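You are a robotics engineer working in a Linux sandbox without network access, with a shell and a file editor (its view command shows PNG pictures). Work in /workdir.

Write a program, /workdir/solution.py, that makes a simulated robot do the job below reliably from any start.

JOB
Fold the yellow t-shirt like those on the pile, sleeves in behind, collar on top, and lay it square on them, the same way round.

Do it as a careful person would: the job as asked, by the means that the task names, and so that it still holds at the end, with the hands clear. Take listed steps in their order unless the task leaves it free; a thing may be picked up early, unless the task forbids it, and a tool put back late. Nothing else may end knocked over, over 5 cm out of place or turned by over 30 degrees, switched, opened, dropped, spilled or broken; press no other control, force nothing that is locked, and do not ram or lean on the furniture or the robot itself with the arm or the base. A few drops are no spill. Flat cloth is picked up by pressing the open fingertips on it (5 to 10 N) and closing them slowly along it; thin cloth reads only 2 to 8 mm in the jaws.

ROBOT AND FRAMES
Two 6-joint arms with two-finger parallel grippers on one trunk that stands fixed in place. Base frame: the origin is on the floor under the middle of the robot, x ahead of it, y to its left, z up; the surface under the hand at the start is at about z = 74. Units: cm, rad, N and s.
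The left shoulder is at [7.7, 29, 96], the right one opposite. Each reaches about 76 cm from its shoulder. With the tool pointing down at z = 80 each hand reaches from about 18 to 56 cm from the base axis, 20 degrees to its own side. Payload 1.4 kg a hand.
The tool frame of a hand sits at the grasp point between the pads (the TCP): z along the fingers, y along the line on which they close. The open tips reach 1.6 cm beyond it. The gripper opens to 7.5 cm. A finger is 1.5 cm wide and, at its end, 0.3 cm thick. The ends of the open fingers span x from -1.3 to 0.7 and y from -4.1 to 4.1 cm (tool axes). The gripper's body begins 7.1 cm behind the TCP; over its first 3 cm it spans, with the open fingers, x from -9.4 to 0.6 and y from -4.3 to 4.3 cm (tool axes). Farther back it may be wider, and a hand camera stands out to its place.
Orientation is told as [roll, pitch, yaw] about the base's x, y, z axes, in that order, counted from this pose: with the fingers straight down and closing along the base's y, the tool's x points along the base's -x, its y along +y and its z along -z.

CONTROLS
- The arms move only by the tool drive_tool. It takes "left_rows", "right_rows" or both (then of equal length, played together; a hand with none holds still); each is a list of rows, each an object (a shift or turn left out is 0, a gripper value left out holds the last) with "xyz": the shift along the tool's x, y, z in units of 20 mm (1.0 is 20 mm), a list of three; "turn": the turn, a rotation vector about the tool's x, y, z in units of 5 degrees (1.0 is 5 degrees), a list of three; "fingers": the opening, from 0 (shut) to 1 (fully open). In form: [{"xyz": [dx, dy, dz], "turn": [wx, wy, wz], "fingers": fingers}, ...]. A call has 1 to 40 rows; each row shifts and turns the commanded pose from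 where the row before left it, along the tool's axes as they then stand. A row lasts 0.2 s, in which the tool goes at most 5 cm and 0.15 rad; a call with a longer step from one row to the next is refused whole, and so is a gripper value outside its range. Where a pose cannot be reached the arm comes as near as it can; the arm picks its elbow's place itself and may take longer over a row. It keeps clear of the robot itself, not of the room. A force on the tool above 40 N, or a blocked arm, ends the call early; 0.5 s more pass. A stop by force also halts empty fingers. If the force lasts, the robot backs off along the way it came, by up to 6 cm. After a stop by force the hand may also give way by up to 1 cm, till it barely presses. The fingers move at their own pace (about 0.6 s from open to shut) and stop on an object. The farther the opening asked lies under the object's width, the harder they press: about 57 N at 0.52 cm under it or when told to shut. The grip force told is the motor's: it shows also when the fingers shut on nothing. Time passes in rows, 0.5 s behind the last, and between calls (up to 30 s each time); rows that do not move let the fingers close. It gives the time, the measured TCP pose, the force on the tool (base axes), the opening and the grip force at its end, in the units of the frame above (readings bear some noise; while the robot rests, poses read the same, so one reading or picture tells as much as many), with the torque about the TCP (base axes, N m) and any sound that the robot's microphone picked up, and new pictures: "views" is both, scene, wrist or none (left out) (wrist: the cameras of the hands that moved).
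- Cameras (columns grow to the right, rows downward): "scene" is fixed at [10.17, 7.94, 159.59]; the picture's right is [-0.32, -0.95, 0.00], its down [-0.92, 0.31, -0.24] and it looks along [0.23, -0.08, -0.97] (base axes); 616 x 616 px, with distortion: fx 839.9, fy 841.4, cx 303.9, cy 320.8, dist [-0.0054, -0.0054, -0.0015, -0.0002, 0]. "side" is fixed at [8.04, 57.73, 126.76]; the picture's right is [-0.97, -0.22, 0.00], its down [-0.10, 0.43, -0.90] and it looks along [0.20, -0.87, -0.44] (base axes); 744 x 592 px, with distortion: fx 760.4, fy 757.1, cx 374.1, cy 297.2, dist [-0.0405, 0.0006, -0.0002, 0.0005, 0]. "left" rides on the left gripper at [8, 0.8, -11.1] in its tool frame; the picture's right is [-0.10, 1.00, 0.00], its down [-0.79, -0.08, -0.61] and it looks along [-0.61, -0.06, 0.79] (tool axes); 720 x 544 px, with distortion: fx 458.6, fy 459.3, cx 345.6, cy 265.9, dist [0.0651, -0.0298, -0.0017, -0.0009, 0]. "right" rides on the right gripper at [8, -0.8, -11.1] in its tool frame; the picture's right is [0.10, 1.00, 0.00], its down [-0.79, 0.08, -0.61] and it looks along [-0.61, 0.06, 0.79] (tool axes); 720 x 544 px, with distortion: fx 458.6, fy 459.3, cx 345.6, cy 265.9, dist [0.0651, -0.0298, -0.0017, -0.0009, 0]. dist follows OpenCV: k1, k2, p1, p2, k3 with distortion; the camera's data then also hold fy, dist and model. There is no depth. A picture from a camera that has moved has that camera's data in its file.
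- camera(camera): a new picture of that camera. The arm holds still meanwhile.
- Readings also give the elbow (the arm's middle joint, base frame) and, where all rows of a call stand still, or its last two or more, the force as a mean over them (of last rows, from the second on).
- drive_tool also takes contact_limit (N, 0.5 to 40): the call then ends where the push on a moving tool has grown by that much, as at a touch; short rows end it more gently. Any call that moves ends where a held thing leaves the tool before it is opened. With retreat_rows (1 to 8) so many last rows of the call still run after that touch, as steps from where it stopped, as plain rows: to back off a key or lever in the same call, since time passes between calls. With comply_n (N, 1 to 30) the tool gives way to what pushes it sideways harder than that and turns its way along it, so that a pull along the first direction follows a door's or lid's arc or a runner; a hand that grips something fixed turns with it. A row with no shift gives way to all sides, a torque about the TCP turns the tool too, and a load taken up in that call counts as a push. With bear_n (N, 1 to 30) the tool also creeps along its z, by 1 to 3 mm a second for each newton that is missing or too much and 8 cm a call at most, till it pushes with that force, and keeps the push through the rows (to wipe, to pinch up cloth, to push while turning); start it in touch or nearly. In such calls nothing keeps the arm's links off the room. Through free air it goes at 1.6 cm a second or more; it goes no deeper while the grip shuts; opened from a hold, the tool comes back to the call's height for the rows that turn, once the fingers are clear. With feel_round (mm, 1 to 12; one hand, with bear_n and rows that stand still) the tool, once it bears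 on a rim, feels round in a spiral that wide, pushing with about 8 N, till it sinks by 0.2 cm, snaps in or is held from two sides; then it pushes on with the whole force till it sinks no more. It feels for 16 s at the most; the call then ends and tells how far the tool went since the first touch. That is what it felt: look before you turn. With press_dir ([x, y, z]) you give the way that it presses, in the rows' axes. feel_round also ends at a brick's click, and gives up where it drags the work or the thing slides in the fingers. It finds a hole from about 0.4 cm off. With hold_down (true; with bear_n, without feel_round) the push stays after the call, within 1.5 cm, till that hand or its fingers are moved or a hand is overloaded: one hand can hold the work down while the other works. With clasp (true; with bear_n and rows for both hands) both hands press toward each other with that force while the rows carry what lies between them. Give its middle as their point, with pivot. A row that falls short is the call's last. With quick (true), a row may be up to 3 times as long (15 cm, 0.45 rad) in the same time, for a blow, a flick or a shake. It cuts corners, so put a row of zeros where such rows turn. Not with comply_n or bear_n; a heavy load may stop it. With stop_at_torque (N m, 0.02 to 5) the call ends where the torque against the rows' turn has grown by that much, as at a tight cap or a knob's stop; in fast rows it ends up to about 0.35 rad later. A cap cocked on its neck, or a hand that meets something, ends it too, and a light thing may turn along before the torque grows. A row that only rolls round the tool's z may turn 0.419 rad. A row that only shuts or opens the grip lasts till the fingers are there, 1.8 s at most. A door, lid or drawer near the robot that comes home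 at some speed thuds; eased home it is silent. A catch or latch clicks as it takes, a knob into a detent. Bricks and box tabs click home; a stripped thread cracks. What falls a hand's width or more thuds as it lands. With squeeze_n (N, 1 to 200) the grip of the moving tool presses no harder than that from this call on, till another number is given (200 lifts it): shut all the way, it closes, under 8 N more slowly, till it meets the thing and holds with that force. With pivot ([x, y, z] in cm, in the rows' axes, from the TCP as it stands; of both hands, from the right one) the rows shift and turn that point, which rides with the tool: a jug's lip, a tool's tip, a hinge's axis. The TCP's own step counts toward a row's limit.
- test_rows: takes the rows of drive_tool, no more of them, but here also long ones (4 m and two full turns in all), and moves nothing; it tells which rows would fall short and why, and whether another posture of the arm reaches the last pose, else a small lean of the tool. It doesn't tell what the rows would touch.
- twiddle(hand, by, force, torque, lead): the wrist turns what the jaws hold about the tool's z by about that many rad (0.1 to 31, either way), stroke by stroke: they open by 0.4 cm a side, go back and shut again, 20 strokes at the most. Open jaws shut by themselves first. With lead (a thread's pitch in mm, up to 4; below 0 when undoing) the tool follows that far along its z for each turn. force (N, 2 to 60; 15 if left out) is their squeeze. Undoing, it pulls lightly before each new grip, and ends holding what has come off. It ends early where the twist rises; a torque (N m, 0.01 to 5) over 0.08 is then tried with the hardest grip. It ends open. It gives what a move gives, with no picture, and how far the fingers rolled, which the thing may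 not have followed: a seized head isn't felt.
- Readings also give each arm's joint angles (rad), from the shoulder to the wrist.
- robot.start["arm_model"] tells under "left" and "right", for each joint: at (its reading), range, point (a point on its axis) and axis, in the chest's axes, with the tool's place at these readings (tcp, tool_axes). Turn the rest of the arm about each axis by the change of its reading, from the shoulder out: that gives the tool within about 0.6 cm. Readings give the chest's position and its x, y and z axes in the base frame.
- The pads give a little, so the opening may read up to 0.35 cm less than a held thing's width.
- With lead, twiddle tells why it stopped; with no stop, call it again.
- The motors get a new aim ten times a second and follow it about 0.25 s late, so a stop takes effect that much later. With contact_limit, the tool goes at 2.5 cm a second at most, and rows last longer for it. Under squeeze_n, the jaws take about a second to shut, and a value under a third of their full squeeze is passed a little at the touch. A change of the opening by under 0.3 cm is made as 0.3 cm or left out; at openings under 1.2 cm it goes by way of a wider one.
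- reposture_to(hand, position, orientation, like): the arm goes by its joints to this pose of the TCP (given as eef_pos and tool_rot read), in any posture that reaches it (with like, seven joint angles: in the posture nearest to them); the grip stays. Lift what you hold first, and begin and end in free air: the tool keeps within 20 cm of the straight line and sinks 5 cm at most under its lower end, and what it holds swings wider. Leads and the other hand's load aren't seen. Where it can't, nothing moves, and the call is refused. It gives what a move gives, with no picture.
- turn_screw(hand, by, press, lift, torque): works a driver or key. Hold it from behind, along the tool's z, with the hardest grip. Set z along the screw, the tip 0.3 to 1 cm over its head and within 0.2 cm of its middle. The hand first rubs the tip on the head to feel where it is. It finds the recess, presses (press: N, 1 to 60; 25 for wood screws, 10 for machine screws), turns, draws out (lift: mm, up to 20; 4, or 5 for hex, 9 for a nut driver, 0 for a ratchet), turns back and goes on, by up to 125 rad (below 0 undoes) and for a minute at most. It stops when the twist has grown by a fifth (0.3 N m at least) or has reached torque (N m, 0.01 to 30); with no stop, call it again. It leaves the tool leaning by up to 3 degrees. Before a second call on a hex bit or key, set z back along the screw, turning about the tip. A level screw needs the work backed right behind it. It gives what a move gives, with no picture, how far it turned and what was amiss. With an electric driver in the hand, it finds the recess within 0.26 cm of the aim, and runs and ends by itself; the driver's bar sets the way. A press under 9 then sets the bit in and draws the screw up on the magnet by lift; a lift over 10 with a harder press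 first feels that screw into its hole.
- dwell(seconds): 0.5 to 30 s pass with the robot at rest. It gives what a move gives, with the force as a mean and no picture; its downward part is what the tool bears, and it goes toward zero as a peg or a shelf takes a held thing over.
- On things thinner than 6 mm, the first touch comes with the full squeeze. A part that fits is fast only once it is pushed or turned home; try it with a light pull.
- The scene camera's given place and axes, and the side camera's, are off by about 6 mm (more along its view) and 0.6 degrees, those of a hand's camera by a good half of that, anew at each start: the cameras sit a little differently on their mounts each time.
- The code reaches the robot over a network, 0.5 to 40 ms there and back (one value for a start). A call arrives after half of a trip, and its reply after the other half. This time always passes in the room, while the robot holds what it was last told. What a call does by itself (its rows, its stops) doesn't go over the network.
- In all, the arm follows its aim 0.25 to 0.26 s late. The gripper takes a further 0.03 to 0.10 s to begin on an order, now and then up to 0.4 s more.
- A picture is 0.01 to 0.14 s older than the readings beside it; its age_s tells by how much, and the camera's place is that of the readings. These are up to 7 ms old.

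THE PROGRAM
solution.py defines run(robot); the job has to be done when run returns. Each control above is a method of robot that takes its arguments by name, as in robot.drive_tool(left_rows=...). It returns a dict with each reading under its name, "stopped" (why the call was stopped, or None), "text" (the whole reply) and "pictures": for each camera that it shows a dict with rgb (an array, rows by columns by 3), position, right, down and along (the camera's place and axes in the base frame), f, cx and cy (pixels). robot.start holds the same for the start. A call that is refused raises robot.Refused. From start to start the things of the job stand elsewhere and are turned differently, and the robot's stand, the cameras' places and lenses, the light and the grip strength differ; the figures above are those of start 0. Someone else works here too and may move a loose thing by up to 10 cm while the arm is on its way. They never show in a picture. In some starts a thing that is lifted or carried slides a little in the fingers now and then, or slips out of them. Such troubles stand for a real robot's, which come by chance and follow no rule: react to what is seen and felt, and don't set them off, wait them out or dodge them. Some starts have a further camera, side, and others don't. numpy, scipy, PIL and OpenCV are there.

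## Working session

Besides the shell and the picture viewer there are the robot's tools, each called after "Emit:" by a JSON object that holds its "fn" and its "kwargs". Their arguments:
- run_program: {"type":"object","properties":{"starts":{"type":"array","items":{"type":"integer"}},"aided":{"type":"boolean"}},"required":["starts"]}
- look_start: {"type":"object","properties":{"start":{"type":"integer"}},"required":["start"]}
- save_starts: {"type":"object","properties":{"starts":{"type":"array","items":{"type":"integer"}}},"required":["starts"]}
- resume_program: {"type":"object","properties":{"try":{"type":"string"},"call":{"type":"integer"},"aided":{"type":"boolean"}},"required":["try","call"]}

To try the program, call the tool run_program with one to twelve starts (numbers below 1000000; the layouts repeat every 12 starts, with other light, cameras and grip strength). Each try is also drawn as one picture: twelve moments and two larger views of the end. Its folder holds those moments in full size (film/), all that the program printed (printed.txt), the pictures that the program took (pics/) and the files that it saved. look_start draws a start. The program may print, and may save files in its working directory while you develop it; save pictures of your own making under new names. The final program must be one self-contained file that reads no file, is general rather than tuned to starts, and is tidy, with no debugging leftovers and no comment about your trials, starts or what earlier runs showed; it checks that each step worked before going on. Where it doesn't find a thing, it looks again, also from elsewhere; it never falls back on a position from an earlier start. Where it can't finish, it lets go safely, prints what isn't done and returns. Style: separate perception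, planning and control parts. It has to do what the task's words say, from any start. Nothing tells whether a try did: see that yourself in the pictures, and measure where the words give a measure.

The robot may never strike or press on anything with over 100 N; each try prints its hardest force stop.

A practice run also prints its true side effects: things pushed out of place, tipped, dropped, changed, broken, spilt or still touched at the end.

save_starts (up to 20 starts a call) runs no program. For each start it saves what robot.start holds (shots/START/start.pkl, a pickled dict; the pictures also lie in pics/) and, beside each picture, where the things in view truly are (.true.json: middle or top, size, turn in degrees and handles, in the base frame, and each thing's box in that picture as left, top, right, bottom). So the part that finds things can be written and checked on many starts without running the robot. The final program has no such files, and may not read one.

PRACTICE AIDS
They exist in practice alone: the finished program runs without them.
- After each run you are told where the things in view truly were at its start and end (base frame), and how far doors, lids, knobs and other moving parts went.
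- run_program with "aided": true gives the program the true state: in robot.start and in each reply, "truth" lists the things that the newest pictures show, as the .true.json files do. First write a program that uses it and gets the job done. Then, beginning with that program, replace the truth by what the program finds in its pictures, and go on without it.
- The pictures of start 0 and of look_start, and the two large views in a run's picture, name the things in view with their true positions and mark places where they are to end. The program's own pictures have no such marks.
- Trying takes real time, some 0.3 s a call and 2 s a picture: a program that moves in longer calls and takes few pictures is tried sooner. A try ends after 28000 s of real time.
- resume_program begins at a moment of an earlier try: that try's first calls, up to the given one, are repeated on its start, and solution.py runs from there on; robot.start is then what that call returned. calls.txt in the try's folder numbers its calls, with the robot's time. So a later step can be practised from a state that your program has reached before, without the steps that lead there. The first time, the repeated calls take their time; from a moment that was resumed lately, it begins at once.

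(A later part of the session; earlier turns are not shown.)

```bash
cd /workdir; cat src/c2_shirt.py; sed -n 1,175p src/a_geometry.py; cat exp/v.py; cat dev/devtools.py
```

```text
# ======================================================================================
# Perception: how the shirt lies
# ======================================================================================

def resample(polygon, count):
    closed = np.vstack([polygon, polygon[:1]])
    along = np.r_[0, np.cumsum(length(np.diff(closed, axis=0)))]
    steps = np.linspace(0, along[-1], count, endpoint=False)
    return np.stack([np.interp(steps, along, coordinate) for coordinate in closed.T], -1)


class Shirt:
    """The flat t-shirt, from its middle: so far toward the collar, so far to the side."""

    HEM, ARMPIT, CUFF, SHOULDER, COLLAR = np.array([(-19, 14.1), (2, 14.1), (7.5, 22.4), (14.4, 12.9), (18.7, 5.1)])
    HALF = np.array([HEM, ARMPIT, (0.6, 17.5), CUFF, SHOULDER, (17.6, 6.0), COLLAR, (17.7, 2.0)])
    OUTLINE = np.vstack([HALF, HALF[::-1] * [1, -1]])
    CHEST = np.array([8.0, 0.0])       # where the print is
    NECK = np.array([17.7, 0.0])
    GRID = Grid.around((0, 0), 65, 0.25)
    DEPTH = GRID.depth(GRID.fill(OUTLINE))
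    EDGE = resample(OUTLINE, 110)

    @staticmethod
    def near_sleeve(points):
        return (points[:, 0] > -5) & (np.abs(points[:, 1]) > 10)


@dataclass
class Layout(Frame):
    """The shirt's pose on the table, and its folds in their order.

    A fold is a line in the shirt's frame: the heading of its normal, and its distance from the shirt's middle."""
    folds: np.ndarray
    misfit: float = 0.0
    face: int = 1            # of the part before the folds: 1 up, -1 down

    @staticmethod
    def beyond(fold, points):
        return points @ direction(fold[0]) - fold[1]

    def place(self, points):
        """Where points of the shirt lie on the table."""
        for fold in self.folds:
            points = points - 2 * np.maximum(self.beyond(fold, points), 0)[..., None] * direction(fold[0])
        return self.to_table(points)

    def depth(self, points):
        """How far inside the folded shirt's outline points on the table lie."""
        def inside(local, folds):
            if not len(folds):
                return Shirt.GRID.sample(Shirt.DEPTH, local)
            beyond = self.beyond(folds[-1], local)
            mirrored = local - 2 * beyond[..., None] * direction(folds[-1][0])
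            return np.minimum(np.maximum(inside(local, folds[:-1]), inside(mirrored, folds[:-1])), -beyond)
        return inside(self.to_local(points), self.folds)

    def exposed(self, point):
        """Whether that point of the shirt is clear of the parts that a fold brings over or under it."""
        depths = [Shirt.GRID.sample(Shirt.DEPTH, point - 2 * self.beyond(fold, point) * direction(fold[0]))
                  for fold in self.folds if abs(self.beyond(fold, point)) > 4]
        return all(depth < -1 for depth in depths)

    def fitted(self, top, sleeves=True):
        """The nearest layout that matches the outline in a top view; the sleeves may be left out of account."""
        def layout(values):
            return Layout(values[:2], values[2], values[3:].reshape(-1, 2))

        def misses(values):
            trial = layout(values)
            return np.r_[trial.depth(seen), np.minimum(top.grid.sample(top.depth, trial.place(own)), 0)]

        seen, own = top.edge, Shirt.EDGE
        if not sleeves:
            seen, own = seen[~Shirt.near_sleeve(self.to_local(seen))], own[~Shirt.near_sleeve(own)]
        first = np.r_[self.origin, self.turn, np.ravel(self.folds)]
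        scale = np.r_[1, 1, 0.05, np.tile([0.05, 1], len(self.folds))]
        result = optimize.least_squares(misses, first, x_scale=scale, loss="soft_l1", f_scale=0.7, max_nfev=25)
        found = layout(result.x)
        found.misfit = math.sqrt(2 * result.cost / len(seen))
        turned_over = sum(self.beyond(fold, Shirt.CHEST) > 0 for fold in found.folds)
        found.face = (1 if top.print_at is not None else -1) * (-1) ** turned_over
        return found


@dataclass
class Yoke(Frame):
    """The pose of the shirt's upper part, where collar and shoulders lie open and form a piece of the outline."""
    misfit: float = 0.0
    face: int = 1            # 1 up, -1 down

    BAND = Grid((13.0, -11.25), (21.0, 12.0), 0.75).points().reshape(-1, 2)
    BAND = BAND[np.abs(Shirt.GRID.sample(Shirt.DEPTH, BAND)) < 1.2]
    DEPTH = Shirt.GRID.sample(Shirt.DEPTH, BAND)
    WEIGHT = np.where(np.abs(BAND[:, 1]) < 8, 1.0, 0.5)

    def place(self, points):
        return self.to_table(points)

    def exposed(self, point):
        return True

    @classmethod
    def misses(cls, top, frame):
        seen = np.clip(top.grid.sample(top.depth, frame.to_table(cls.BAND)), -2.5, 2.5)
        return (seen - cls.DEPTH) * cls.WEIGHT

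    @classmethod
    def near(cls, top, neck, turn):
        """The best fit near that place and heading of the neck."""
        def frame(values):
            return Frame(values[:2] - Shirt.NECK[0] * direction(values[2]), values[2])

        fit = optimize.least_squares(lambda values: cls.misses(top, frame(values)), np.r_[neck, turn],
                                     x_scale=(1, 1, 0.1), loss="soft_l1", f_scale=0.3, max_nfev=20)
        yoke = cls(frame(fit.x).origin, fit.x[2], math.sqrt(2 * fit.cost / len(cls.BAND)), -1)
        if top.print_at is not None:
            yoke.face = 1
            yoke.misfit += 0.12 * max(0.0, length(yoke.to_table(Shirt.CHEST) - top.print_at) - 2.0)
        return yoke

    @classmethod
    def best(cls, top):
        necks = resample(top.outline, 220)
        turns = heading(np.roll(necks, -11, 0) - np.roll(necks, 11, 0)) - np.pi / 2
        origins = necks - Shirt.NECK[0] * direction(turns)
        rough = np.abs(cls.misses(top, Frame(origins[:, None], turns[:, None]))).mean(-1)
        if top.print_at is not None:
            rough += 0.15 * np.maximum(length(origins + Shirt.CHEST[0] * direction(turns) - top.print_at) - 2, 0)
        return min((cls.near(top, necks[pick], turns[pick]) for pick in rough.argsort()[:8]), key=lambda yoke: yoke.misfit)


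class Recogniser:
    """Explains the shirt's outline as that of a shirt that lies flat or is folded over once."""

    PATCH = Grid((-33, -33), (33, 33), 1.0)
    TURNS = np.radians(np.arange(0, 360, 10))

    def __init__(self):
        self.folds = [np.zeros((0, 2))] + [np.array([[angle, offset]]) for offset in (1.5, 5, 8.5, 12, 15.5)
                                           for angle in np.radians(np.arange(0, 360, 15))]
        points, self.centres, shapes = self.PATCH.points().reshape(-1, 2), [], []
        for folds in self.folds:
            layout = Layout(np.zeros(2), 0.0, folds)
            self.centres.append(points[layout.depth(points) > 0].mean(0))
            shapes.append(layout.depth(points + self.centres[-1]) > 0)
        self.shapes = np.array(shapes, np.float32)

    def recognise(self, top):
        """The shirt's layout and its yoke; None for what cannot be made out. A small bundle has to fit the better."""
        layout, yoke = self.layout(top) if top.area > 670 else None, Yoke.best(top)
        log("  SEEN", layout and (show(layout), layout.face), show(yoke), round(yoke.misfit, 2), yoke.face)  # DEV
        if layout and layout.misfit > (1.15 if top.area > 900 else 0.75):
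            layout = None
        agreed = layout and length(layout.place(Shirt.NECK) - yoke.place(Shirt.NECK)) < 2.5
        limit = (0.4 if top.area > 520 else 0.23) if yoke.face > 0 else 0.33 if agreed else 0.2
        return layout, yoke if yoke.misfit < limit else None

    def layout(self, top):
        points = self.PATCH.points().reshape(-1, 2)
        frames = [np.array([direction(turn), left_of(direction(turn))]) for turn in self.TURNS]
        seen = np.array([top.grid.read(top.cloth, top.centre + points @ frame) for frame in frames], np.float32)
        common = seen @ self.shapes.T
        overlap = common / (seen.sum(1)[:, None] + self.shapes.sum(1) - common)
        picks = [np.unravel_index(index, overlap.shape) for index in (-overlap).argsort(None)[:14]]
        picks.append((overlap[:, 0].argmax(), 0))
        layouts = [Layout(top.centre - self.centres[j] @ frames[i], self.TURNS[i], self.folds[j]).fitted(top)
                   for i, j in picks]
        return min(layouts, key=lambda layout: layout.misfit + 0.1 * len(layout.folds) + self.stray_print(layout, top))

    @staticmethod
    def stray_print(layout, top):
        """A penalty where the print shows far from the chest."""
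        if top.print_at is None:
            return 0.0
        return 0.1 * max(0.0, length(layout.place(Shirt.CHEST) - top.print_at) - 5)
import math
import re
from collections import Counter
from contextlib import suppress
from dataclasses import dataclass, replace
from itertools import takewhile

import cv2
import numpy as np
from scipy import ndimage, optimize
from scipy.spatial import cKDTree
from scipy.spatial.distance import cdist
from scipy.spatial.transform import Rotation

cv2.setNumThreads(1)

# ======================================================================================
# Geometry (base frame, cm and rad)
# ======================================================================================

HANDS = ("left", "right")
OTHER = {"left": "right", "right": "left"}
SIDE = {"left": 1.0, "right": -1.0}
UP = np.array([0.0, 0.0, 1.0])
FINGERS_DOWN = np.diag([-1.0, 1.0, -1.0])
JAW = 7.5          # widest opening
TABLE_Z = 74.0
TRAVEL = 13.0      # at this height the fingertips pass over all that lies on the table
NEAREST = 23.5     # low hands have to stay this far ahead of the robot


class Trouble(Exception):
    """A step did not work; the caller looks again and tries anew."""


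class NoWay(Trouble):
    """A move cannot be made safely; nothing has moved."""


class Missed(Trouble):
    """A pinch took no hold; the shirt lies as it lay."""


def unit(v):
    v = np.asarray(v, float)
    return v / np.maximum(np.linalg.norm(v, axis=-1, keepdims=True), 1e-9)


def length(v):
    return np.linalg.norm(v, axis=-1)


def wrap(angle):
    return (angle + np.pi) % (2 * np.pi) - np.pi


def heading(v):
    v = np.asarray(v)
    return np.arctan2(v[..., 1], v[..., 0])


def direction(angle):
    return np.stack([np.cos(angle), np.sin(angle)], -1)


def left_of(v):
    v = np.asarray(v)
    return np.stack([-v[..., 1], v[..., 0]], -1)


def above(xy, height):
    """Points at a height over the table."""
    xy = np.asarray(xy, float)[..., :2]
    return np.concatenate([xy, np.broadcast_to(TABLE_Z + np.asarray(height), xy.shape[:-1])[..., None]], -1)


def box_distance(beyond):
    """The distance from a box, of points that lie so far beyond its faces along each axis."""
    return length(np.maximum(beyond, 0)) + np.minimum(beyond.max(-1), 0)


def rotation(vector):
    vector = np.asarray(vector, float)
    return Rotation.from_rotvec(vector.reshape(-1, 3)).as_matrix().reshape(vector.shape + (3,))


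def rotation_vector(matrix):
    return Rotation.from_matrix(matrix).as_rotvec()


def tool_axes(yaw, lean):
    """Fingers down, turned by yaw, then leaned so that they point toward the level vector lean."""
    yaw, lean = np.asarray(yaw, float), np.asarray(lean, float)
    tilt = np.stack([lean[..., 1], -lean[..., 0], np.zeros(lean.shape[:-1])], -1)
    return rotation(tilt) @ rotation(yaw[..., None] * UP) @ FINGERS_DOWN


def fingertip(axes):
    """From the TCP to the tip: the part of the fingers' ends that first touches the table, a corner where they lean."""
    return 1.6 * axes[..., 2] - (0.3 + 0.8 * np.clip(2.5 * axes[..., 2:, 0], -1, 1)) * axes[..., 0]


def yaw_and_lean(axes):
    """The inverse of tool_axes."""
    fingers = axes[:, 2]
    lean = unit(fingers[:2]) * math.acos(np.clip(-fingers[2], -1, 1))
    upright = rotation([-lean[1], lean[0], 0.0]) @ axes
    return math.atan2(-upright[1, 0], -upright[0, 0]), lean


@dataclass
class Frame:
    """An origin and a heading on the table (or stacks of them): points lie so far ahead, so far to the left."""
    origin: np.ndarray
    turn: float

    @property
    def axis(self):
        return direction(self.turn)

    def to_table(self, points):
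        points = np.asarray(points, float)
        return self.origin + points[..., :1] * self.axis + points[..., 1:2] * left_of(self.axis)

    def to_local(self, points):
        return (np.asarray(points)[..., :2] - self.origin) @ np.array([self.axis, left_of(self.axis)]).T

    def toward(self, other, part):
        return Frame(self.origin + part * (other.origin - self.origin), self.turn + part * wrap(other.turn - self.turn))


class ArmModel:
    """Closed-form kinematics of one arm, and its shape as a set of balls. All methods take stacks of poses."""

    HINGES = 2, 1, 1, 1, 0, 2        # each joint turns about this axis of its link
    # link (1 upper arm, 2 forearm, 3 wrist, 6 tool), centre in that link's axes, radius
    BALLS = np.array([
        [1, 0.0, 0.0, 17.0, 4.0], [2, 0.0, 0.0, 0.0, 5.1], [2, -4.0, 0.2, 8.1, 4.2], [2, 0.2, 0.8, 15.6, 3.8],
        [3, 3.5, 0.0, -1.0, 3.5], [3, -10.5, 0.0, 8.4, 2.8], [3, -10.5, 0.2, 13.5, 2.0], [3, -11.0, -1.0, 2.5, 2.2],
        [3, -5.0, 0.0, 7.5, 2.0], [3, 0.2, 0.9, 7.5, 1.5],
        [6, -3.5, 0.0, -11.5, 3.5], [6, -1.5, 3.0, -8.6, 2.0], [6, -1.5, -3.0, -8.6, 2.0],
        [6, -8.5, 4.0, -7.8, 2.0], [6, -8.5, -3.5, -7.8, 2.0], [6, 8.2, 0.0, -13.0, 1.7], [6, 3.0, 0.0, -14.0, 1.5],
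        [6, -3.0, 3.5, -3.8, 1.8], [6, -3.0, -3.5, -3.8, 1.8], [6, 0.0, 3.0, 0.0, 1.2], [6, 0.0, -3.0, 0.0, 1.2]])
    RADII = BALLS[:, 4]
    BODY = slice(1, 17)      # from the elbow on, without the fingers
    HAND = slice(4, None)
    FINGERS = slice(17, None)

    def __init__(self, start, hand):
        model = start["arm_model"][hand]
        chest = np.array(start["chest position"])
        point, axis, at = np.array(model["point"]) + chest, np.array(model["axis"]), model["at"]
        forearm = point[4] - point[3]
        wrist = point[5] + axis[5] * ((point[6] - point[5]) @ axis[5])
        crank = at[1] + at[3] - math.atan2(length(forearm[:2]), forearm[2])
        limits = np.delete(np.array(model["range"]), 2, 0).T - [0, 0, crank, -crank, np.pi / 2, 0]
        self.range = np.sort(limits * [-SIDE[hand], 1, 1, 1, -SIDE[hand], -SIDE[hand]], 0)
        self.base = np.r_[point[0, :2], point[1, 2]]
        self.links = np.zeros((6, 3))        # from each joint to the next, and on to the TCP
        self.links[0, 0] = length(point[1, :2] - point[0, :2])
        self.links[1:4, 2] = length(point[3] - point[1]), length(forearm), length(wrist - point[4])
        self.links[5] = np.array(model["tool_axes"]) @ (np.array(model["tcp"]) + chest - wrist)
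        self.errors = np.zeros(6)            # true joint angles less those read
        self.offset = np.zeros(3)            # true place less that which these angles give

    def bearing(self, point):
        return heading(np.asarray(point)[..., :2] - self.base[:2])

    def distance(self, point):
        return length(np.asarray(point)[..., :2] - self.base[:2])

    def solve(self, tip, axes):
        """Joint angles for fingertips at tip, and the reach to spare in cm."""
        upper, fore, neck = self.links[1:4, 2]
        fingers = axes[..., 2]
FIRST=88
V=[[sleeve(1),corner(1)],
   [sleeve(1,hi=0.55)],
   [sleeve(1,du=(-1,-2,-1,1))],
   [sleeve(1,du=(1.2,2,1.5,1))],
   [sleeve(1,drift=0)],
   [sleeve(1,near=1,far=5.5)],
   [sleeve(1,speed=4.8)],
   ]
import json,glob,time,os,pickle,numpy as np,cv2
from scipy.spatial.transform import Rotation as _R
np.set_printoptions(precision=1,suppress=True,linewidth=250,legacy='1.25')
_log=None; _t=[time.time()]; T0=time.time(); N=[0]
def log(*a):
    global _log
    if not os.getcwd().startswith('/workdir/runs'): return print(*a)
    if _log is None: _log=open('log.txt','a')
    print(*a,file=_log,flush=True)
def truth(arms,name='yellow'):
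    for t in arms.reading.get('truth',[]):
        if name in t['name']: return t
def tlog(arms):
    y=truth(arms)
    if y: log('  T',y['own_corners'],y['neck'],y['lies_open'],y['top_z']); return np.array(y['own_corners']),np.array(y['neck'])
def trace(arms,reply,hands):
    H=('left','right')
    with open('cmd.jsonl','a') as f: f.write(json.dumps({'t':arms.reading['time_s'],'p':{h:arms.read_pose(h)[0].tolist() for h in H},'sent':{h:[arms.sent[h][0].tolist(),arms.sent[h][1].tolist()] for h in H}})+'\n')
    o=f"t={reply['time_s']} ({time.time()-_t[0]:.0f}s)"; _t[0]=time.time()
    for h in hands:
        p,R=arms.pose(h); c,C=arms.told[h]
        o+=f" {h[0]}:{p} e{p-c} {np.degrees(np.linalg.norm(_R.from_matrix(R@C.T).as_rotvec())):.1f}d F{arms.force(h).round(0)} w{arms.opening(h)}"
    ex={k[:150]:str(v)[:100] for k,v in reply.items() if k not in arms.robot.start and k not in('pictures','truth','text') and not any(w in k for w in('allow','mean','stop'))}
    log(o.replace('  ',' '),(reply['stopped'] or '')[:80].replace('the force on the tool changed by as much as was asked','touch'),ex or '')
def dump(arms,top):
    N[0]+=1; tlog(arms)
    cl=top.cloth
    if not cl.any(): return
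    c=np.argwhere(cl); lo=np.maximum(c.min(0)-60,0); hi=c.max(0)+60; sl=(slice(lo[0],hi[0]),slice(lo[1],hi[1]))
    pickle.dump(dict(low=top.grid.place(lo),step=top.grid.step,height=top.height,classes=top.classes[sl],pattern=top.pattern[sl].astype(np.float16),colours=top.colours[sl],truth=arms.reading.get('truth'),t=arms.reading['time_s']),open(f'top{N[0]:02d}.pkl','wb'))
    log('  SURVEY',N[0],'area',round(top.grid.area(cl)),'t',arms.reading['time_s'],'cpu',round(time.process_time()),'real',round(time.time()-T0))
def mark(points):
    f=f'top{N[0]:02d}.pkl'
    if os.path.exists(f): d=pickle.load(open(f,'rb')); d['marks']=points; pickle.dump(d,open(f,'wb'))
def save_state(**k): pickle.dump(k,open('state.pkl','wb'))
def resume(arms):
    H=('left','right'); found=None
    if arms.reading['time_s']>0:
        best=9
        for f in sorted(glob.glob(f'/workdir/runs/*_start{start_no()}/cmd.jsonl')):
            for l in open(f):
                e=json.loads(l)
                if 'sent' in e and abs(e['t']-arms.reading['time_s'])<20:
                    d=max(np.abs(np.array(e['p'][h])-arms.read_pose(h)[0]).max() for h in H)+0.01*abs(e['t']-arms.reading['time_s'])
                    if d<=best: best=d; arms.sent={h:(np.array(e['sent'][h][0]),np.array(e['sent'][h][1])) for h in H}; found=f
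        log('match',round(best,2))
        log('resumed',found)
        st=pickle.load(open(os.path.dirname(found)+'/state.pkl','rb')); pickle.dump(st,open('state.pkl','wb'))
        if len(st['errors']['left'])==12: st['errors']=pickle.load(open(f'/workdir/dev/err{start_no()}.pkl','rb'))
        arms.calibration.adopt(st['errors']); arms.recalibrate()
        return st
def start_of(robot):
    return robot.start if 'arm_model' in robot.start else pickle.load(open(f'/workdir/shots/{start_no() if start_no()<60 else 0}/start.pkl','rb'))
def start_no(): return int(os.getcwd().split('start')[-1].split('_')[0])
def overlay(view,pts,name,marks=()):
    im=view.rgb[...,::-1].copy()
    for p in view.project(pts):
        if abs(p).max()<2000: cv2.circle(im,tuple(int(x) for x in p),1,(255,0,255),-1)
    for m in marks: cv2.drawMarker(im,tuple(int(x) for x in view.project(np.asarray(m))),(255,255,0),cv2.MARKER_CROSS,14,1)
    cv2.imwrite(name,im)
def show(f):
    o=f'({f.origin[0]:.1f},{f.origin[1]:.1f},{np.degrees(f.turn)%360:.0f})'
    if hasattr(f,'folds'): o+=' folds'+str([(round(np.degrees(a)%360),round(float(d),1)) for a,d in f.folds])+f' misfit {f.misfit:.2f}'
    if hasattr(f,'size'): o+=f' size {f.size} h{f.height} fill {f.filled:.2f} stray {f.stray:.1f}'
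    return o
def _pack(x): return (type(x).__name__,dict(x.__dict__)) if hasattr(x,'origin') else x
def _unpack(x,G): return G[x[0]](**x[1]) if isinstance(x,tuple) else x
KEYS=('lane','lays','flaps','expected','hem','deeper','refusals'); CFG={'stop':(),'max_t':1e9,'steps':99}
def calls():
    return CFG.get('calls',0)
def checkpoint(job,step):
    t=job.arms.reading['time_s']; log('STEP',step.__name__,'t',t,'call',calls())
    st=dict(step=step.__name__,errors=job.arms.calibration.errors,seen=job.room.seen,pile=_pack(job.room.pile),sent=job.arms.sent,t=t,call=calls(),
            p={h:job.arms.read_pose(h)[0] for h in('left','right')},**{k:_pack(getattr(job,k)) for k in KEYS})
    pickle.dump(st,open(f'state{calls():04d}.pkl','wb')); CFG['steps']-=1
    return step.__name__ in CFG['stop'] or t>CFG['max_t'] or CFG['steps']<0
def restore(job):
    A=job.arms; t=A.reading['time_s']
    class Counting:
        def __init__(s,r): s.r=r
        def __getattr__(s,k):
            f=getattr(s.r,k)
            if not callable(f) or k=='Refused': return f
            def g(**kw): CFG['calls']=calls()+1; return f(**kw)
            return g
    A.robot=Counting(A.robot)
    if t==0: return None
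    best=(9,)
    for f in sorted(glob.glob(f'/workdir/runs/*_start{start_no()}/state0*.pkl')):
        s=pickle.load(open(f,'rb')); d=max(np.abs(s['p'][h]-A.read_pose(h)[0]).max() for h in s['p'])+0.1*abs(s['t']-t)
        if d<best[0]-1e-6: best=(d,f,s)
    d,f,s=best; log('resumed',f,round(d,2)); G=type(job).__init__.__globals__; CFG['calls']=s['call']
    A.sent={h:(v[0]+A.read_pose(h)[0]-s['p'][h],v[1]) for h,v in s['sent'].items()}; A.calibration.adopt(s['errors']); A.recalibrate(); job.room.seen=s['seen']; job.room.pile=_unpack(s['pile'],G); job.room.update()
    for k in KEYS:
        if k in s: setattr(job,k,_unpack(s[k],G))
    return getattr(job,{'fold_side':'fold_sides'}.get(s['step'],s['step']))
def variant(first): return int(os.path.basename(os.getcwd())[:3])-first
def start_of(robot):
    if 'arm_model' in robot.start:
        if os.getcwd().startswith('/workdir/runs'): pickle.dump({k:v for k,v in robot.start.items() if k in('arm_model','chest position')},open(f'/workdir/dev/models/{start_no()}.pkl','wb'))
        return robot.start
    return pickle.load(open(f'/workdir/dev/models/{start_no()}.pkl','rb'))

def snap(arms):
    if not CFG.get('snap'): return
    for c in CFG['snap']:
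        try: arms.robot.camera(camera=c)
        except Exception as e: pass

def widths(o):
    return ' '.join('/'.join(f"{(s*o[np.abs(o[:,0]-x)<1.5,1]).max():.1f}" if (np.abs(o[:,0]-x)<1.5).any() else '-' for s in(1,-1)) for x in(13,7,1,-5,-11,-17))
```

```bash
cd /workdir; for s in 36 37 38 39 40 41 43 44 45 47; do echo == $s; grep -hE "WIDTHS|FLAP|STRIP|PACKET|FINAL|FLAT|HALVE|UNCOV|TROUBLE" runs/087_start$s/log.txt | cut -c1-170; done; grep -hE "WIDTHS|from" runs/088_start43/log.txt
```

```text
== 36
  FLAT (40.9,1.4,173) folds[] misfit 0.71 [31. 31.] None
  FLAT (42.0,-0.5,178) folds[] misfit 0.36 [48. 35.] None
  WIDTHS 18.6/16.8 22.0/19.7 14.5/17.4 14.0/13.5 14.0/13.9 13.7/14.3
  FLAP [ 7.6 21.8] 8.5 1.0
  WIDTHS 7.3/16.8 7.3/19.7 6.9/17.4 6.8/13.5 6.6/13.9 6.5/14.3
  FLAP [  6.2 -19.5] 9.3 1.9
  WIDTHS 7.9/8.2 7.8/8.1 7.4/8.4 7.2/9.3 7.0/10.0 6.8/10.9
  FLAP [-14.9 -11.1] 10.3 0.0
  WIDTHS 7.2/9.1 7.7/8.4 7.9/7.9 8.2/7.5 8.5/6.4 8.5/5.4
  STRIP (43.2,-0.7,174) size [37.7 15.9] h0.6 fill 0.94 stray 0.8
  HALVE (28.1,0.6,354) held [15.2  0.2] hem [1.4 0. ] 15.0
  PACKET (49.8,-0.8,351) size [20.  17.1] h1.5 fill 0.91 stray 0.6 [-0.4 -0.1]
  FINAL (36.3,-36.0,346) size [21.2 16.9] h8.0 fill 0.89 stray 0.1 [-0.8 -0.7] 4.0 edges 2.5 [2.6 0.4]
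  UNCOVERED -0.0
  FLAT (42.5,-0.6,179) folds[] misfit 0.37 [17. 16.] None
  WIDTHS 15.6/15.0 18.4/17.4 13.7/15.9 14.1/14.4 14.1/14.1 13.9/14.1
  FLAP [ 6.1 18.3] 8.5 2.4
  WIDTHS 8.9/15.0 8.9/17.4 9.0/15.9 9.6/14.4 10.3/14.1 11.1/14.1
  FLAP [  5.8 -17.2] 8.2 2.4
  WIDTHS 10.1/8.5 10.1/8.2 9.9/7.3 10.1/7.3 10.8/7.2 11.5/7.0
  FLAP [-13.9  11.4] 10.3 0.0
  WIDTHS 10.5/8.2 10.7/8.1 9.7/7.9 9.0/8.1 8.1/8.1 6.2/8.2
  STRIP (44.1,-1.8,179) size [37.9 18.7] h0.6 fill 0.87 stray 0.5
  HALVE (29.4,-1.6,359) held [14.6  0. ] hem [0.6 1.4] 15.1
  PACKET (48.0,-0.6,357) size [18.9 19.2] h1.5 fill 0.92 stray 0.5 [-1.9  1. ]
== 37
  FLAT (41.5,11.5,178) folds[] misfit 0.78 [40. 51.] None
  FLAT (42.0,12.0,182) folds[] misfit 0.27 [47. 33.] None
  WIDTHS 19.0/16.7 20.6/19.4 14.1/14.2 14.0/14.4 14.4/14.4 14.7/14.1
  FLAP [ 8.5 20.5] 8.5 1.6
  WIDTHS 9.0/16.9 8.9/19.4 8.9/14.4 8.8/14.5 12.8/14.5 14.2/14.1
  FLAP [  7.  -19.2] 8.2 2.1
  WIDTHS 9.6/8.8 9.3/8.6 9.2/8.4 8.9/8.6 12.8/8.9 14.2/8.7
  FLAP [-11.6  14.2] 10.2 0.0
  WIDTHS 9.7/8.7 9.7/8.5 9.1/8.5 8.0/8.8 8.1/9.0 5.5/8.7
  STRIP (42.5,11.7,183) size [37.6 18.2] h0.6 fill 0.90 stray 0.9
  HALVE (27.8,10.9,3) held [14.7  0.1] hem [ 0.3 -1.4] 20.7
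  PACKET (45.4,10.8,358) size [18.  20.9] h1.5 fill 0.88 stray 0.6 [-1.2  0.6]
  TROUBLE the shirt is not folded neatly
  FLAT (42.7,12.3,183) folds[] misfit 0.29 [42. 47.] None
  WIDTHS 19.3/18.1 19.8/21.5 14.6/18.4 14.5/14.7 14.6/14.7 14.6/14.5
  FLAP [10.  20.2] 8.5 1.7
  WIDTHS 8.0/18.1 7.3/21.5 7.0/18.4 8.8/14.7 12.6/14.6 10.1/14.4
  FLAP [  7.8 -21.3] 9.3 1.2
  WIDTHS 8.0/10.1 7.4/10.0 7.0/9.9 8.8/10.1 12.6/10.4 10.2/10.8
  FLAP [-9.4 13.2] 8.6 0.0
  WIDTHS 8.0/10.0 7.5/10.0 6.9/10.0 6.1/10.3 8.2/10.5 5.8/10.8
  STRIP (43.0,13.6,184) size [38.3 18.2] h0.6 fill 0.92 stray 1.0
  HALVE (28.0,12.3,4) held [15.1  0.2] hem [0.  1.1] 17.9
  PACKET (46.9,15.3,3) size [18.8 19.8] h1.5 fill 0.88 stray 0.5 [-1.6  0.3]
  FINAL (33.4,-21.3,357) size [18.3 18.6] h8.5 fill 0.85 stray 0.5 [-0.  1.] -1.0 edges 2.0 [-0.1  0.5]
  UNCOVERED 3.4
== 38
  TROUBLE no safe way for the arms
  FLAT (42.0,11.9,177) folds[] misfit 0.53 [24. 47.] None
  FLAT (42.7,10.9,181) folds[] misfit 0.33 [21. 34.] None
  WIDTHS 18.8/17.3 17.0/19.3 14.5/16.4 14.5/14.1 14.3/14.4 14.2/14.6
  FLAP [12.2 18.7] 8.5 2.3
  WIDTHS 7.0/17.4 6.9/19.3 8.1/16.4 11.5/14.2 14.0/14.3 8.2/14.3
  FLAP [  8.3 -19.2] 8.6 2.1
  WIDTHS 7.1/8.5 7.1/7.6 8.2/7.5 11.6/7.5 14.0/7.3 8.2/7.1
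  FLAP [-8.6 14.2] 10.3 0.0
  WIDTHS 7.2/8.3 7.4/7.6 8.5/7.5 9.2/7.5 10.4/7.2 8.2/7.3
  STRIP (42.7,10.2,178) size [37.8 16.7] h0.6 fill 0.91 stray 0.8
  HALVE (28.0,10.9,358) held [14.7 -0.1] hem [ 0.6 -0.5] 16.6
  PACKET (46.5,9.7,356) size [18.  18.2] h1.5 fill 0.93 stray 0.3 [-0.3  1.5]
  FINAL (31.1,-24.8,353) size [17.9 17.3] h8.5 fill 0.89 stray 0.2 [0.1 0.6] -9.0 edges 2.0 [-0.7  1.2]
  UNCOVERED 1.4
== 39
  TROUBLE no safe way for the arms
  TROUBLE a pinch took no hold
  TROUBLE no safe way for the arms
  FLAT (40.2,6.8,179) folds[] misfit 1.16 [45. 19.] None
  FLAT (42.2,6.3,180) folds[] misfit 0.51 [36. 39.] None
  WIDTHS 17.9/18.1 18.2/20.2 17.7/13.9 14.0/14.1 14.1/14.4 14.3/14.4
  FLAP [ 7.1 18.2] 8.5 2.4
  WIDTHS 8.0/18.1 8.0/20.7 8.3/14.2 8.4/14.4 12.9/14.7 10.4/14.8
  FLAP [  7.2 -20.5] 8.8 1.6
  WIDTHS 7.8/9.0 7.8/8.4 8.3/8.5 8.4/8.8 12.9/8.8 10.8/8.8
  FLAP [-9.  13.5] 10.1 0.0
  WIDTHS 7.8/8.8 8.0/8.4 7.8/8.8 6.9/9.1 7.7/9.1 6.2/9.0
  STRIP (42.8,6.9,181) size [37.2 16.8] h0.6 fill 0.93 stray 0.7
  HALVE (27.6,6.3,1) held [15.2  0.3] hem [ 0.  -0.1] 16.9
  PACKET (45.9,7.7,355) size [17.2 18.4] h1.5 fill 0.93 stray 0.6 [-1.  -0.5]
  FINAL (40.6,-31.5,334) size [18.7 18.4] h8.0 fill 0.89 stray 0.2 [0.6 0.8] 4.0 edges 2.2 [0.2 0.5]
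  UNCOVERED 1.8
== 40
  FLAT (41.8,0.7,183) folds[] misfit 0.34 [38. 44.] None
  WIDTHS 17.0/16.3 20.9/20.5 16.2/18.6 13.9/14.3 14.0/14.1 14.1/14.1
  FLAP [ 6.6 20.7] 8.5 1.5
  WIDTHS 9.3/16.5 9.6/20.5 9.9/18.6 10.2/14.3 11.0/14.1 12.3/14.1
  FLAP [  9.1 -20.5] 7.5 1.6
  WIDTHS 9.8/6.7 9.9/6.8 10.0/6.9 10.3/7.1 11.0/7.2 12.3/7.3
  FLAP [-13.   12.3] 10.3 0.0
  WIDTHS 9.9/6.3 10.0/6.4 9.7/6.4 8.7/6.6 8.3/6.7 7.8/6.8
  STRIP (43.2,-0.8,184) size [38.7 16.3] h0.6 fill 0.92 stray 0.5
  HALVE (27.7,-1.7,4) held [15.5 -0.2] hem [ 0.2 -0.1] 14.8
  PACKET (47.6,-0.7,6) size [18.8 16.4] h1.5 fill 0.94 stray 0.4 [-1.9  1.3]
  FINAL (36.7,-37.3,13) size [18.2 15.6] h9.0 fill 0.92 stray 0.4 [ 0.7 -0.4] 7.0 edges 2.3 [-1.7  1. ]
  UNCOVERED 2.0
== 41
  FLAT (41.0,1.0,191) folds[] misfit 1.64 [38. 10.] None
  FLAT (42.4,0.3,181) folds[] misfit 0.47 [57. 33.] None
  WIDTHS 18.6/17.3 21.7/20.1 18.3/16.5 14.4/14.1 14.4/14.3 13.9/14.6
  FLAP [ 5.8 21.5] 8.5 1.1
  WIDTHS 8.9/17.3 8.6/20.2 8.7/16.5 9.5/14.2 10.2/14.3 11.1/14.4
  FLAP [  7.6 -20. ] 8.4 1.7
  WIDTHS 8.9/9.3 8.6/8.6 8.7/9.9 9.5/10.3 10.2/11.1 11.1/11.6
  FLAP [-14.2 -11.5] 8.5 0.0
  WIDTHS 8.4/9.8 8.5/8.5 8.9/8.8 9.5/8.9 10.2/8.7 10.9/9.2
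  STRIP (43.6,0.4,177) size [36.5 19.4] h0.6 fill 0.93 stray 0.5
  HALVE (29.1,0.6,357) held [14.4  0.5] hem [ 2. -1.] 19.8
  PACKET (48.3,-1.2,359) size [18.8 20.1] h1.5 fill 0.93 stray 0.4 [ 0.4 -0.4]
  TROUBLE a pinch left the lower half of the packet behind
  PACKET (48.7,-0.8,357) size [19.2 20.8] h1.5 fill 0.92 stray 0.4 [ 0.4 -0.2]
  FINAL (30.2,-39.4,4) size [18.9 19.9] h8.5 fill 0.90 stray 0.9 [0.5 0.3] 1.0 edges 1.9 [0.2 0. ]
  UNCOVERED 2.1
== 43
  FLAT (42.8,7.9,176) folds[] misfit 0.27 [33. 39.] None
  WIDTHS 18.1/16.9 18.8/21.0 14.5/16.2 14.2/14.2 14.3/14.1 14.2/14.3
  FLAP [ 7.2 18.6] 8.5 2.3
  WIDTHS 7.9/16.9 7.8/21.0 7.7/16.2 8.0/14.2 12.0/14.1 11.2/14.3
  FLAP [  6.9 -20.9] 9.2 1.4
  WIDTHS 8.2/9.6 7.9/9.6 7.7/9.5 8.0/10.0 12.0/10.2 11.3/10.4
  FLAP [-9.9 12.9] 8.9 0.0
  WIDTHS 8.2/9.6 8.0/9.6 7.9/9.6 7.0/10.2 5.2/10.5 4.4/10.7
  STRIP (43.3,9.1,178) size [37.6 17.8] h0.6 fill 0.92 stray 0.6
  HALVE (28.5,9.5,358) held [14.8  0. ] hem [1.2 0.1] 16.5
  PACKET (48.1,9.7,355) size [18.9 18.7] h1.5 fill 0.94 stray 0.5 [-1.5 -1.5]
  FINAL (33.5,-25.4,357) size [18.9 17.7] h8.5 fill 0.90 stray 0.7 [0.5 0.3] -2.0 edges 0.9 [-0.5 -1.2]
  UNCOVERED 2.3
== 44
  FLAT (41.4,4.6,183) folds[] misfit 0.49 [26. 17.] None
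  WIDTHS 16.6/18.4 18.1/17.1 16.9/14.6 14.4/15.0 14.5/14.9 14.6/14.0
  FLAP [ 4.8 18.2] 8.5 2.4
  WIDTHS 6.8/18.4 7.2/17.1 7.8/14.7 8.3/14.9 9.3/14.9 10.9/14.0
  FLAP [ 11.2 -18.3] 9.0 2.4
  WIDTHS 7.3/7.9 7.7/7.9 8.3/8.0 8.6/8.3 9.1/11.4 10.3/10.8
  FLAP [ -9.5 -12.9] 9.0 0.0
  WIDTHS 7.3/7.9 7.7/7.9 8.3/7.9 8.6/7.5 9.4/7.1 10.8/6.9
  STRIP (41.2,4.3,178) size [38.  16.7] h0.6 fill 0.93 stray 0.9
  HALVE (27.1,4.6,358) held [14.1  0.3] hem [-0.3 -1.6] 17.8
  PACKET (44.4,2.8,353) size [18.2 17.4] h1.5 fill 0.93 stray 0.5 [ 0. -0.]
  FINAL (48.5,-26.4,358) size [17.9 18.6] h8.5 fill 0.87 stray 0.7 [ 1.3 -0.2] 3.0 edges 2.2 [0.2 0.3]
  UNCOVERED 2.5
== 45
  FLAT (45.8,7.5,177) folds[] misfit 0.87 [35. 33.] None
  FLAT (47.1,7.3,179) folds[] misfit 0.47 [33. 36.] None
  WIDTHS 17.1/18.8 18.5/19.7 17.6/13.7 14.5/13.9 14.3/14.1 13.9/14.3
  FLAP [ 6.  18.4] 8.5 2.4
  WIDTHS 9.0/18.8 9.5/19.7 10.0/13.7 10.9/13.9 12.1/14.1 13.6/14.3
  FLAP [  9.  -19.7] 7.5 1.9
  WIDTHS 9.1/7.2 9.8/6.7 10.2/6.8 11.0/7.0 12.3/7.2 13.6/7.3
  FLAP [-13.1  13.3] 10.3 0.0
  WIDTHS 9.3/6.8 10.1/6.6 10.2/6.9 10.0/7.2 8.7/7.5 10.7/7.8
  STRIP (48.5,5.7,181) size [37.2 17.3] h0.6 fill 0.94 stray 0.9
  HALVE (33.8,5.8,1) held [14.7 -0.4] hem [ 0.2 -2.2] 19.6
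  PACKET (52.2,3.5,358) size [18.5 19.8] h1.5 fill 0.91 stray 0.4 [0.4 0.8]
== 47
  TROUBLE a move ended early: stopped in row 6 (left hand): the force on the tool passed its limit at 40 N (the readings are from after the stop); the commanded pose is n
  TROUBLE a move ended early: stopped in row 5 (left hand): the force on the tool passed its limit at 40 N (the readings are from after the stop); the commanded pose is n
  TROUBLE a move ended early: stopped in row 6 (right hand): the held thing left the tool; the commanded pose is now the measured one
  FLAT (41.7,17.3,198) folds[] misfit 0.27 [53. 59.] None
  WIDTHS 19.5/18.7 22.0/23.4 17.3/18.8 14.1/14.3 14.1/14.3 14.5/14.6
  FLAP [ 9.  22.2] 8.5 0.9
  WIDTHS 6.1/19.6 6.8/23.7 8.0/19.1 9.3/14.7 10.7/14.4 11.4/14.5
  FLAP [  8.1 -23.5] 8.8 0.8
  WIDTHS 8.2/10.4 8.4/10.2 8.9/10.0 9.9/10.0 11.0/10.1 11.5/10.1
  FLAP [-13.3  11.3] 9.1 0.0
  WIDTHS 8.6/10.1 8.7/10.1 9.0/10.0 8.9/10.1 8.3/10.2 7.5/10.3
  STRIP (41.8,18.0,198) size [38.9 19.1] h0.6 fill 0.93 stray 0.8
  HALVE (27.9,13.4,18) held [14.6  0. ] hem [-0.7  0.3] 18.5
  from 7.2 16.5 [[7.5, 13.6, 4.3, 0.0], [8.1, 7.8, 7.8, 0.0], [8.8, 1.4, 5.4, 0.0], [9.0, -0.8, 2.1, 0.0]]
  WIDTHS 7.8/16.9 7.8/21.0 7.7/16.3 8.3/14.2 12.0/14.2 10.8/14.2
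  from -13.3 10.8 [[-14.6, 9.8, 3.3, 0.1], [-17.5, 8.0, 5.5, 0.5], [-17.5, 3.7, 5.0, 1.0], [-17.5, 4.3, 3.5, 1.0], [-17.5, 6.7, 2.1, 1.0]]
  WIDTHS 8.7/16.6 8.7/21.2 8.7/16.5 8.5/14.6 8.4/15.0 8.0/15.8
```

```bash
cd /workdir; cat tools/after.py tools/pick.py tools/seq.py tools/brief.py; sed -n 175,290p src/a_geometry.py
```

```text
"""after.py run key [cols width size]: sheet of the surveys last made before log lines starting with key"""
import glob,re,os,sys
picks=[]
for d in sorted(glob.glob(f'/workdir/runs/{sys.argv[1]}_start*'),key=lambda d:int(d.split('start')[-1])):
    n=0
    for l in open(d+'/log.txt'):
        if 'SURVEY' in l: n=int(l.split()[1])
        if re.match(sys.argv[2],l.strip()):
            for o in map(int,os.environ.get('O','0').split(',')):
                p=f"{sys.argv[1]}_{d.split('start')[-1]}:{n+o}"
                if p not in picks and os.path.exists(d+f'/top{n+o:02d}.pkl'): picks.append(p)
print(len(picks)); os.system('python3 /workdir/tools/pick.py '+' '.join(sys.argv[3:6] or ['8','235','56'])+' '+' '.join(picks))
"""pick.py cols width size run_start:no ..."""
import sys,glob; sys.path.insert(0,'/workdir/tools')
from tops import *
T=[];L=[]
for a in sys.argv[4:]:
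    r,k=a.split(':'); r=r if '_' in r else r+'_start*'; r=r.replace('_','_start') if 'start' not in r else r
    o,lab=render(glob.glob(f'/workdir/runs/{r}/top{int(k):02d}.pkl')[0],float(sys.argv[3])); T.append(o); L.append(a+' '+lab)
sheet(T,int(sys.argv[1]),int(sys.argv[2]),'/workdir/v/a.jpg',L)
"""seq.py run starts...: the surveys before each lay, labelled with the lay that follows"""
import sys,glob,re; sys.path.insert(0,'/workdir/tools')
from tops import *
import os
T=[];L=[]
skip=os.environ.get('SKIP','A').split(',')
for s in sys.argv[2:]:
    d=f'/workdir/runs/{sys.argv[1]}_start{s}'; n=0; lab={}
    for l in open(d+'/log.txt'):
        if l.startswith('  SURVEY'): n=int(l.split()[1])
        if l.startswith('  LAY '): lab[n]={'tip':'A','apex':'D','ends':'B','side':'C','hem':'H','shoulders':'S'}[l.split()[1]]
        if l.startswith('  FLAT'): lab.setdefault(n,'flat')
        if l.startswith('  TROUBLE') and n in lab: lab[n]+='!'
    prev=''
    for n,k in lab.items():
        if not (k in skip and prev in skip+['']):
            o,x=render(f'{d}/top{n:02d}.pkl',float(os.environ.get('SIZE',62))); T.append(o); L.append(f'{s}:{n} {prev}>{k} {x}')
        prev=k
sheet(T,int(os.environ.get('COLS',7)),int(os.environ.get('W',275)),'/workdir/v/a.jpg',L)
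"""brief.py run [starts]: one line per start"""
import sys,glob,re
dirs=sorted(glob.glob(f'/workdir/runs/{sys.argv[1]}_start*'),key=lambda d:int(d.split('start')[-1]))
if len(sys.argv)>2: dirs=[d for d in dirs if d.split('start')[-1] in sys.argv[2:]]
for d in dirs:
    o=d.split('/')[-1][4:].replace('start','')+': '; t=0
    for l in open(d+'/log.txt'):
        l=l.strip()
        if l.startswith('STEP'): t=l.split()[3]; c=l.split()[5]
        if l.startswith('LAY '):
            k={'one':'A','tip':'A','apex':'D','ends':'B','side':'C','hem':'H','shoulders':'S'}[l.split()[1]]
            o+=k
            if k=='S': o+=f'@{c}'
        if l.startswith('weak'): o+='~'
        if l.startswith('FLAT'): o+=f"[{re.search(r'misfit (.{4})',l)[1]}@{c}]"
        if l.startswith('FLAP'): o+='f'
        if l.startswith('HALVE'): o+=f' half@{c}'
        if l.startswith('PACKET'): o+=f' P@{c}'
        if l.startswith('FINAL'): o+=' '+re.sub(r'FINAL \S+','FIN',l)
        if l.startswith('TROUBLE'): o+=' !'+l[8:48]+'! '
        if l.startswith('GO HOME'): o+=' HOME '
        if l.startswith('SHORTER'): o+='<'
        if 'leant' in l: o+=' LEANT '
        if l.startswith('Traceback') or 'Error' in l: o+=' EXC '+l[:80]
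        if l.startswith('END '): o+=f' |t{t} '+l[4:]
    print(re.sub(r'( ![^!]*! )(\1)+',r'\1...',o)[:int(__import__('os').environ.get('L',420))])
        fingers = axes[..., 2]
        wrist = tip - fingertip(axes) - axes @ self.links[5]
        bearing = self.bearing(wrist)
        out = np.stack([np.cos(bearing), np.sin(bearing), 0 * bearing], -1)
        pitch = np.arctan2((fingers * out).sum(-1), fingers[..., 2]) % (2 * np.pi)
        radius = self.distance(wrist) - self.links[0, 0] - neck * np.sin(pitch)
        rise = wrist[..., 2] - self.base[2] - neck * np.cos(pitch)
        span = np.hypot(radius, rise)
        bend = np.arccos(np.clip((span ** 2 - upper ** 2 - fore ** 2) / (2 * upper * fore), -1, 1))
        shoulder = np.arctan2(radius, rise) - np.arctan2(fore * np.sin(bend), upper + fore * np.cos(bend))
        hinge = np.cos(pitch)[..., None] * out - np.sin(pitch)[..., None] * UP
        roll = np.arctan2((axes[..., 0] * np.cross(fingers, hinge)).sum(-1), (axes[..., 0] * hinge).sum(-1))
        swing = np.arcsin(np.clip((fingers * np.cross(out, UP)).sum(-1), -1, 1))
        return np.stack([bearing, shoulder, bend, pitch - shoulder - bend, swing, roll], -1), upper + fore - span

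    def spare_at(self, bend):
        """The reach to spare with the elbow bent so."""
        upper, fore = self.links[1:3, 2]
        return upper + fore - np.sqrt(upper ** 2 + fore ** 2 + 2 * upper * fore * np.cos(np.maximum(bend, 0)))

    def drawn_in(self, tip, axes):
        """The nearest tip at which the elbow stays bent: a straight one can snap through."""
        return tip - np.r_[direction(self.bearing(tip)), 0] * np.clip(1.4 - self.solve(tip, axes)[1], 0, 2.5)

    def frames(self, joints):
        """Origin and axes of each link, and last of the tool."""
        origin, axes, frames = self.base, np.broadcast_to(np.eye(3), joints.shape[:-1] + (3, 3)), []
        for hinge, link, angle in zip(self.HINGES, self.links, np.moveaxis(joints, -1, 0)):
            i, j, sin, cos = (hinge + 1) % 3, (hinge + 2) % 3, np.sin(angle)[..., None], np.cos(angle)[..., None]
            axes = axes.copy()
            axes[..., i], axes[..., j] = cos * axes[..., i] + sin * axes[..., j], cos * axes[..., j] - sin * axes[..., i]
            frames.append((origin, axes))
            origin = origin + axes @ link
        return frames + [(origin, axes)]

    def balls(self, joints):
        return np.concatenate([origin[..., None, :] + self.BALLS[self.BALLS[:, 0] == i, 1:4] @ np.swapaxes(axes, -1, -2)
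                               for i, (origin, axes) in enumerate(self.frames(joints))], -2)

    def joint_room(self, joints):
        return np.minimum(joints - self.range[0], self.range[1] - joints).min(-1)

    def twists(self, tip, axes):
        """For each joint, the tool's turn and the tip's shift as that joint turns by one rad (one pose)."""
        frames = self.frames(self.solve(tip, axes)[0])
        return np.array([np.r_[link[:, hinge], np.cross(link[:, hinge], tip - origin)]
                         for hinge, (origin, link) in zip(self.HINGES, frames)])


class Grid:
    """Square cells on the table; the first index runs along x, the second along y."""

    def __init__(self, low, high, step):
        self.low, self.step = np.asarray(low, float)[:2], step
        self.shape = tuple(np.round((np.asarray(high)[:2] - self.low) / step).astype(int))

    @classmethod
    def around(cls, centre, radius, step):
        return cls(np.asarray(centre)[:2] - radius, np.asarray(centre)[:2] + radius, step)

    def points(self):
        return self.place(np.moveaxis(np.indices(self.shape), 0, -1))

    def place(self, cells):
        return self.low + self.step * np.asarray(cells)

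    def cells(self, points):
        return (np.asarray(points)[..., :2] - self.low) / self.step

    def read(self, layer, points):
        cells = np.clip(np.round(self.cells(points)).astype(int), 0, np.array(self.shape) - 1)
        return layer[cells[..., 0], cells[..., 1]]

    def sample(self, layer, points):
        """Like read, but between the cells too."""
        cells = self.cells(points)
        values = ndimage.map_coordinates(layer, cells.reshape(-1, 2).T, order=1, mode="nearest", output=float)
        return values.reshape(cells.shape[:-1])

    def fill(self, polygon):
        corners = np.round(self.cells(polygon)[:, ::-1] * 16).astype(np.int32)
        return cv2.fillPoly(np.zeros(self.shape, np.uint8), [corners], 1, shift=4) > 0

    def hull(self, points):
        return self.fill(cv2.convexHull(points.astype(np.float32))[:, 0])

    def outline(self, mask):
        """The outer edge of the mask's largest part, counter-clockwise."""
        contours = cv2.findContours(mask.astype(np.uint8), cv2.RETR_EXTERNAL, cv2.CHAIN_APPROX_NONE)[0]
        return self.place(max(contours, key=cv2.contourArea)[:, 0, ::-1])

    def depth(self, mask):
        """Distance from the mask's edge: positive inside, negative outside."""
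        inside, outside = (cv2.distanceTransform(part.astype(np.uint8), cv2.DIST_L2, 5) for part in (mask, ~mask))
        return (np.clip(inside - 0.5, 0, 1e4) - np.clip(outside - 0.5, 0, 1e4)) * self.step

    def grow(self, mask, by):
        return self.depth(mask) > -by

    def area(self, mask):
        return mask.sum() * self.step ** 2


def largest_part(mask):
    labels, count = ndimage.label(mask)
    return labels == 1 + np.bincount(labels.ravel())[1:].argmax() if count else mask
```

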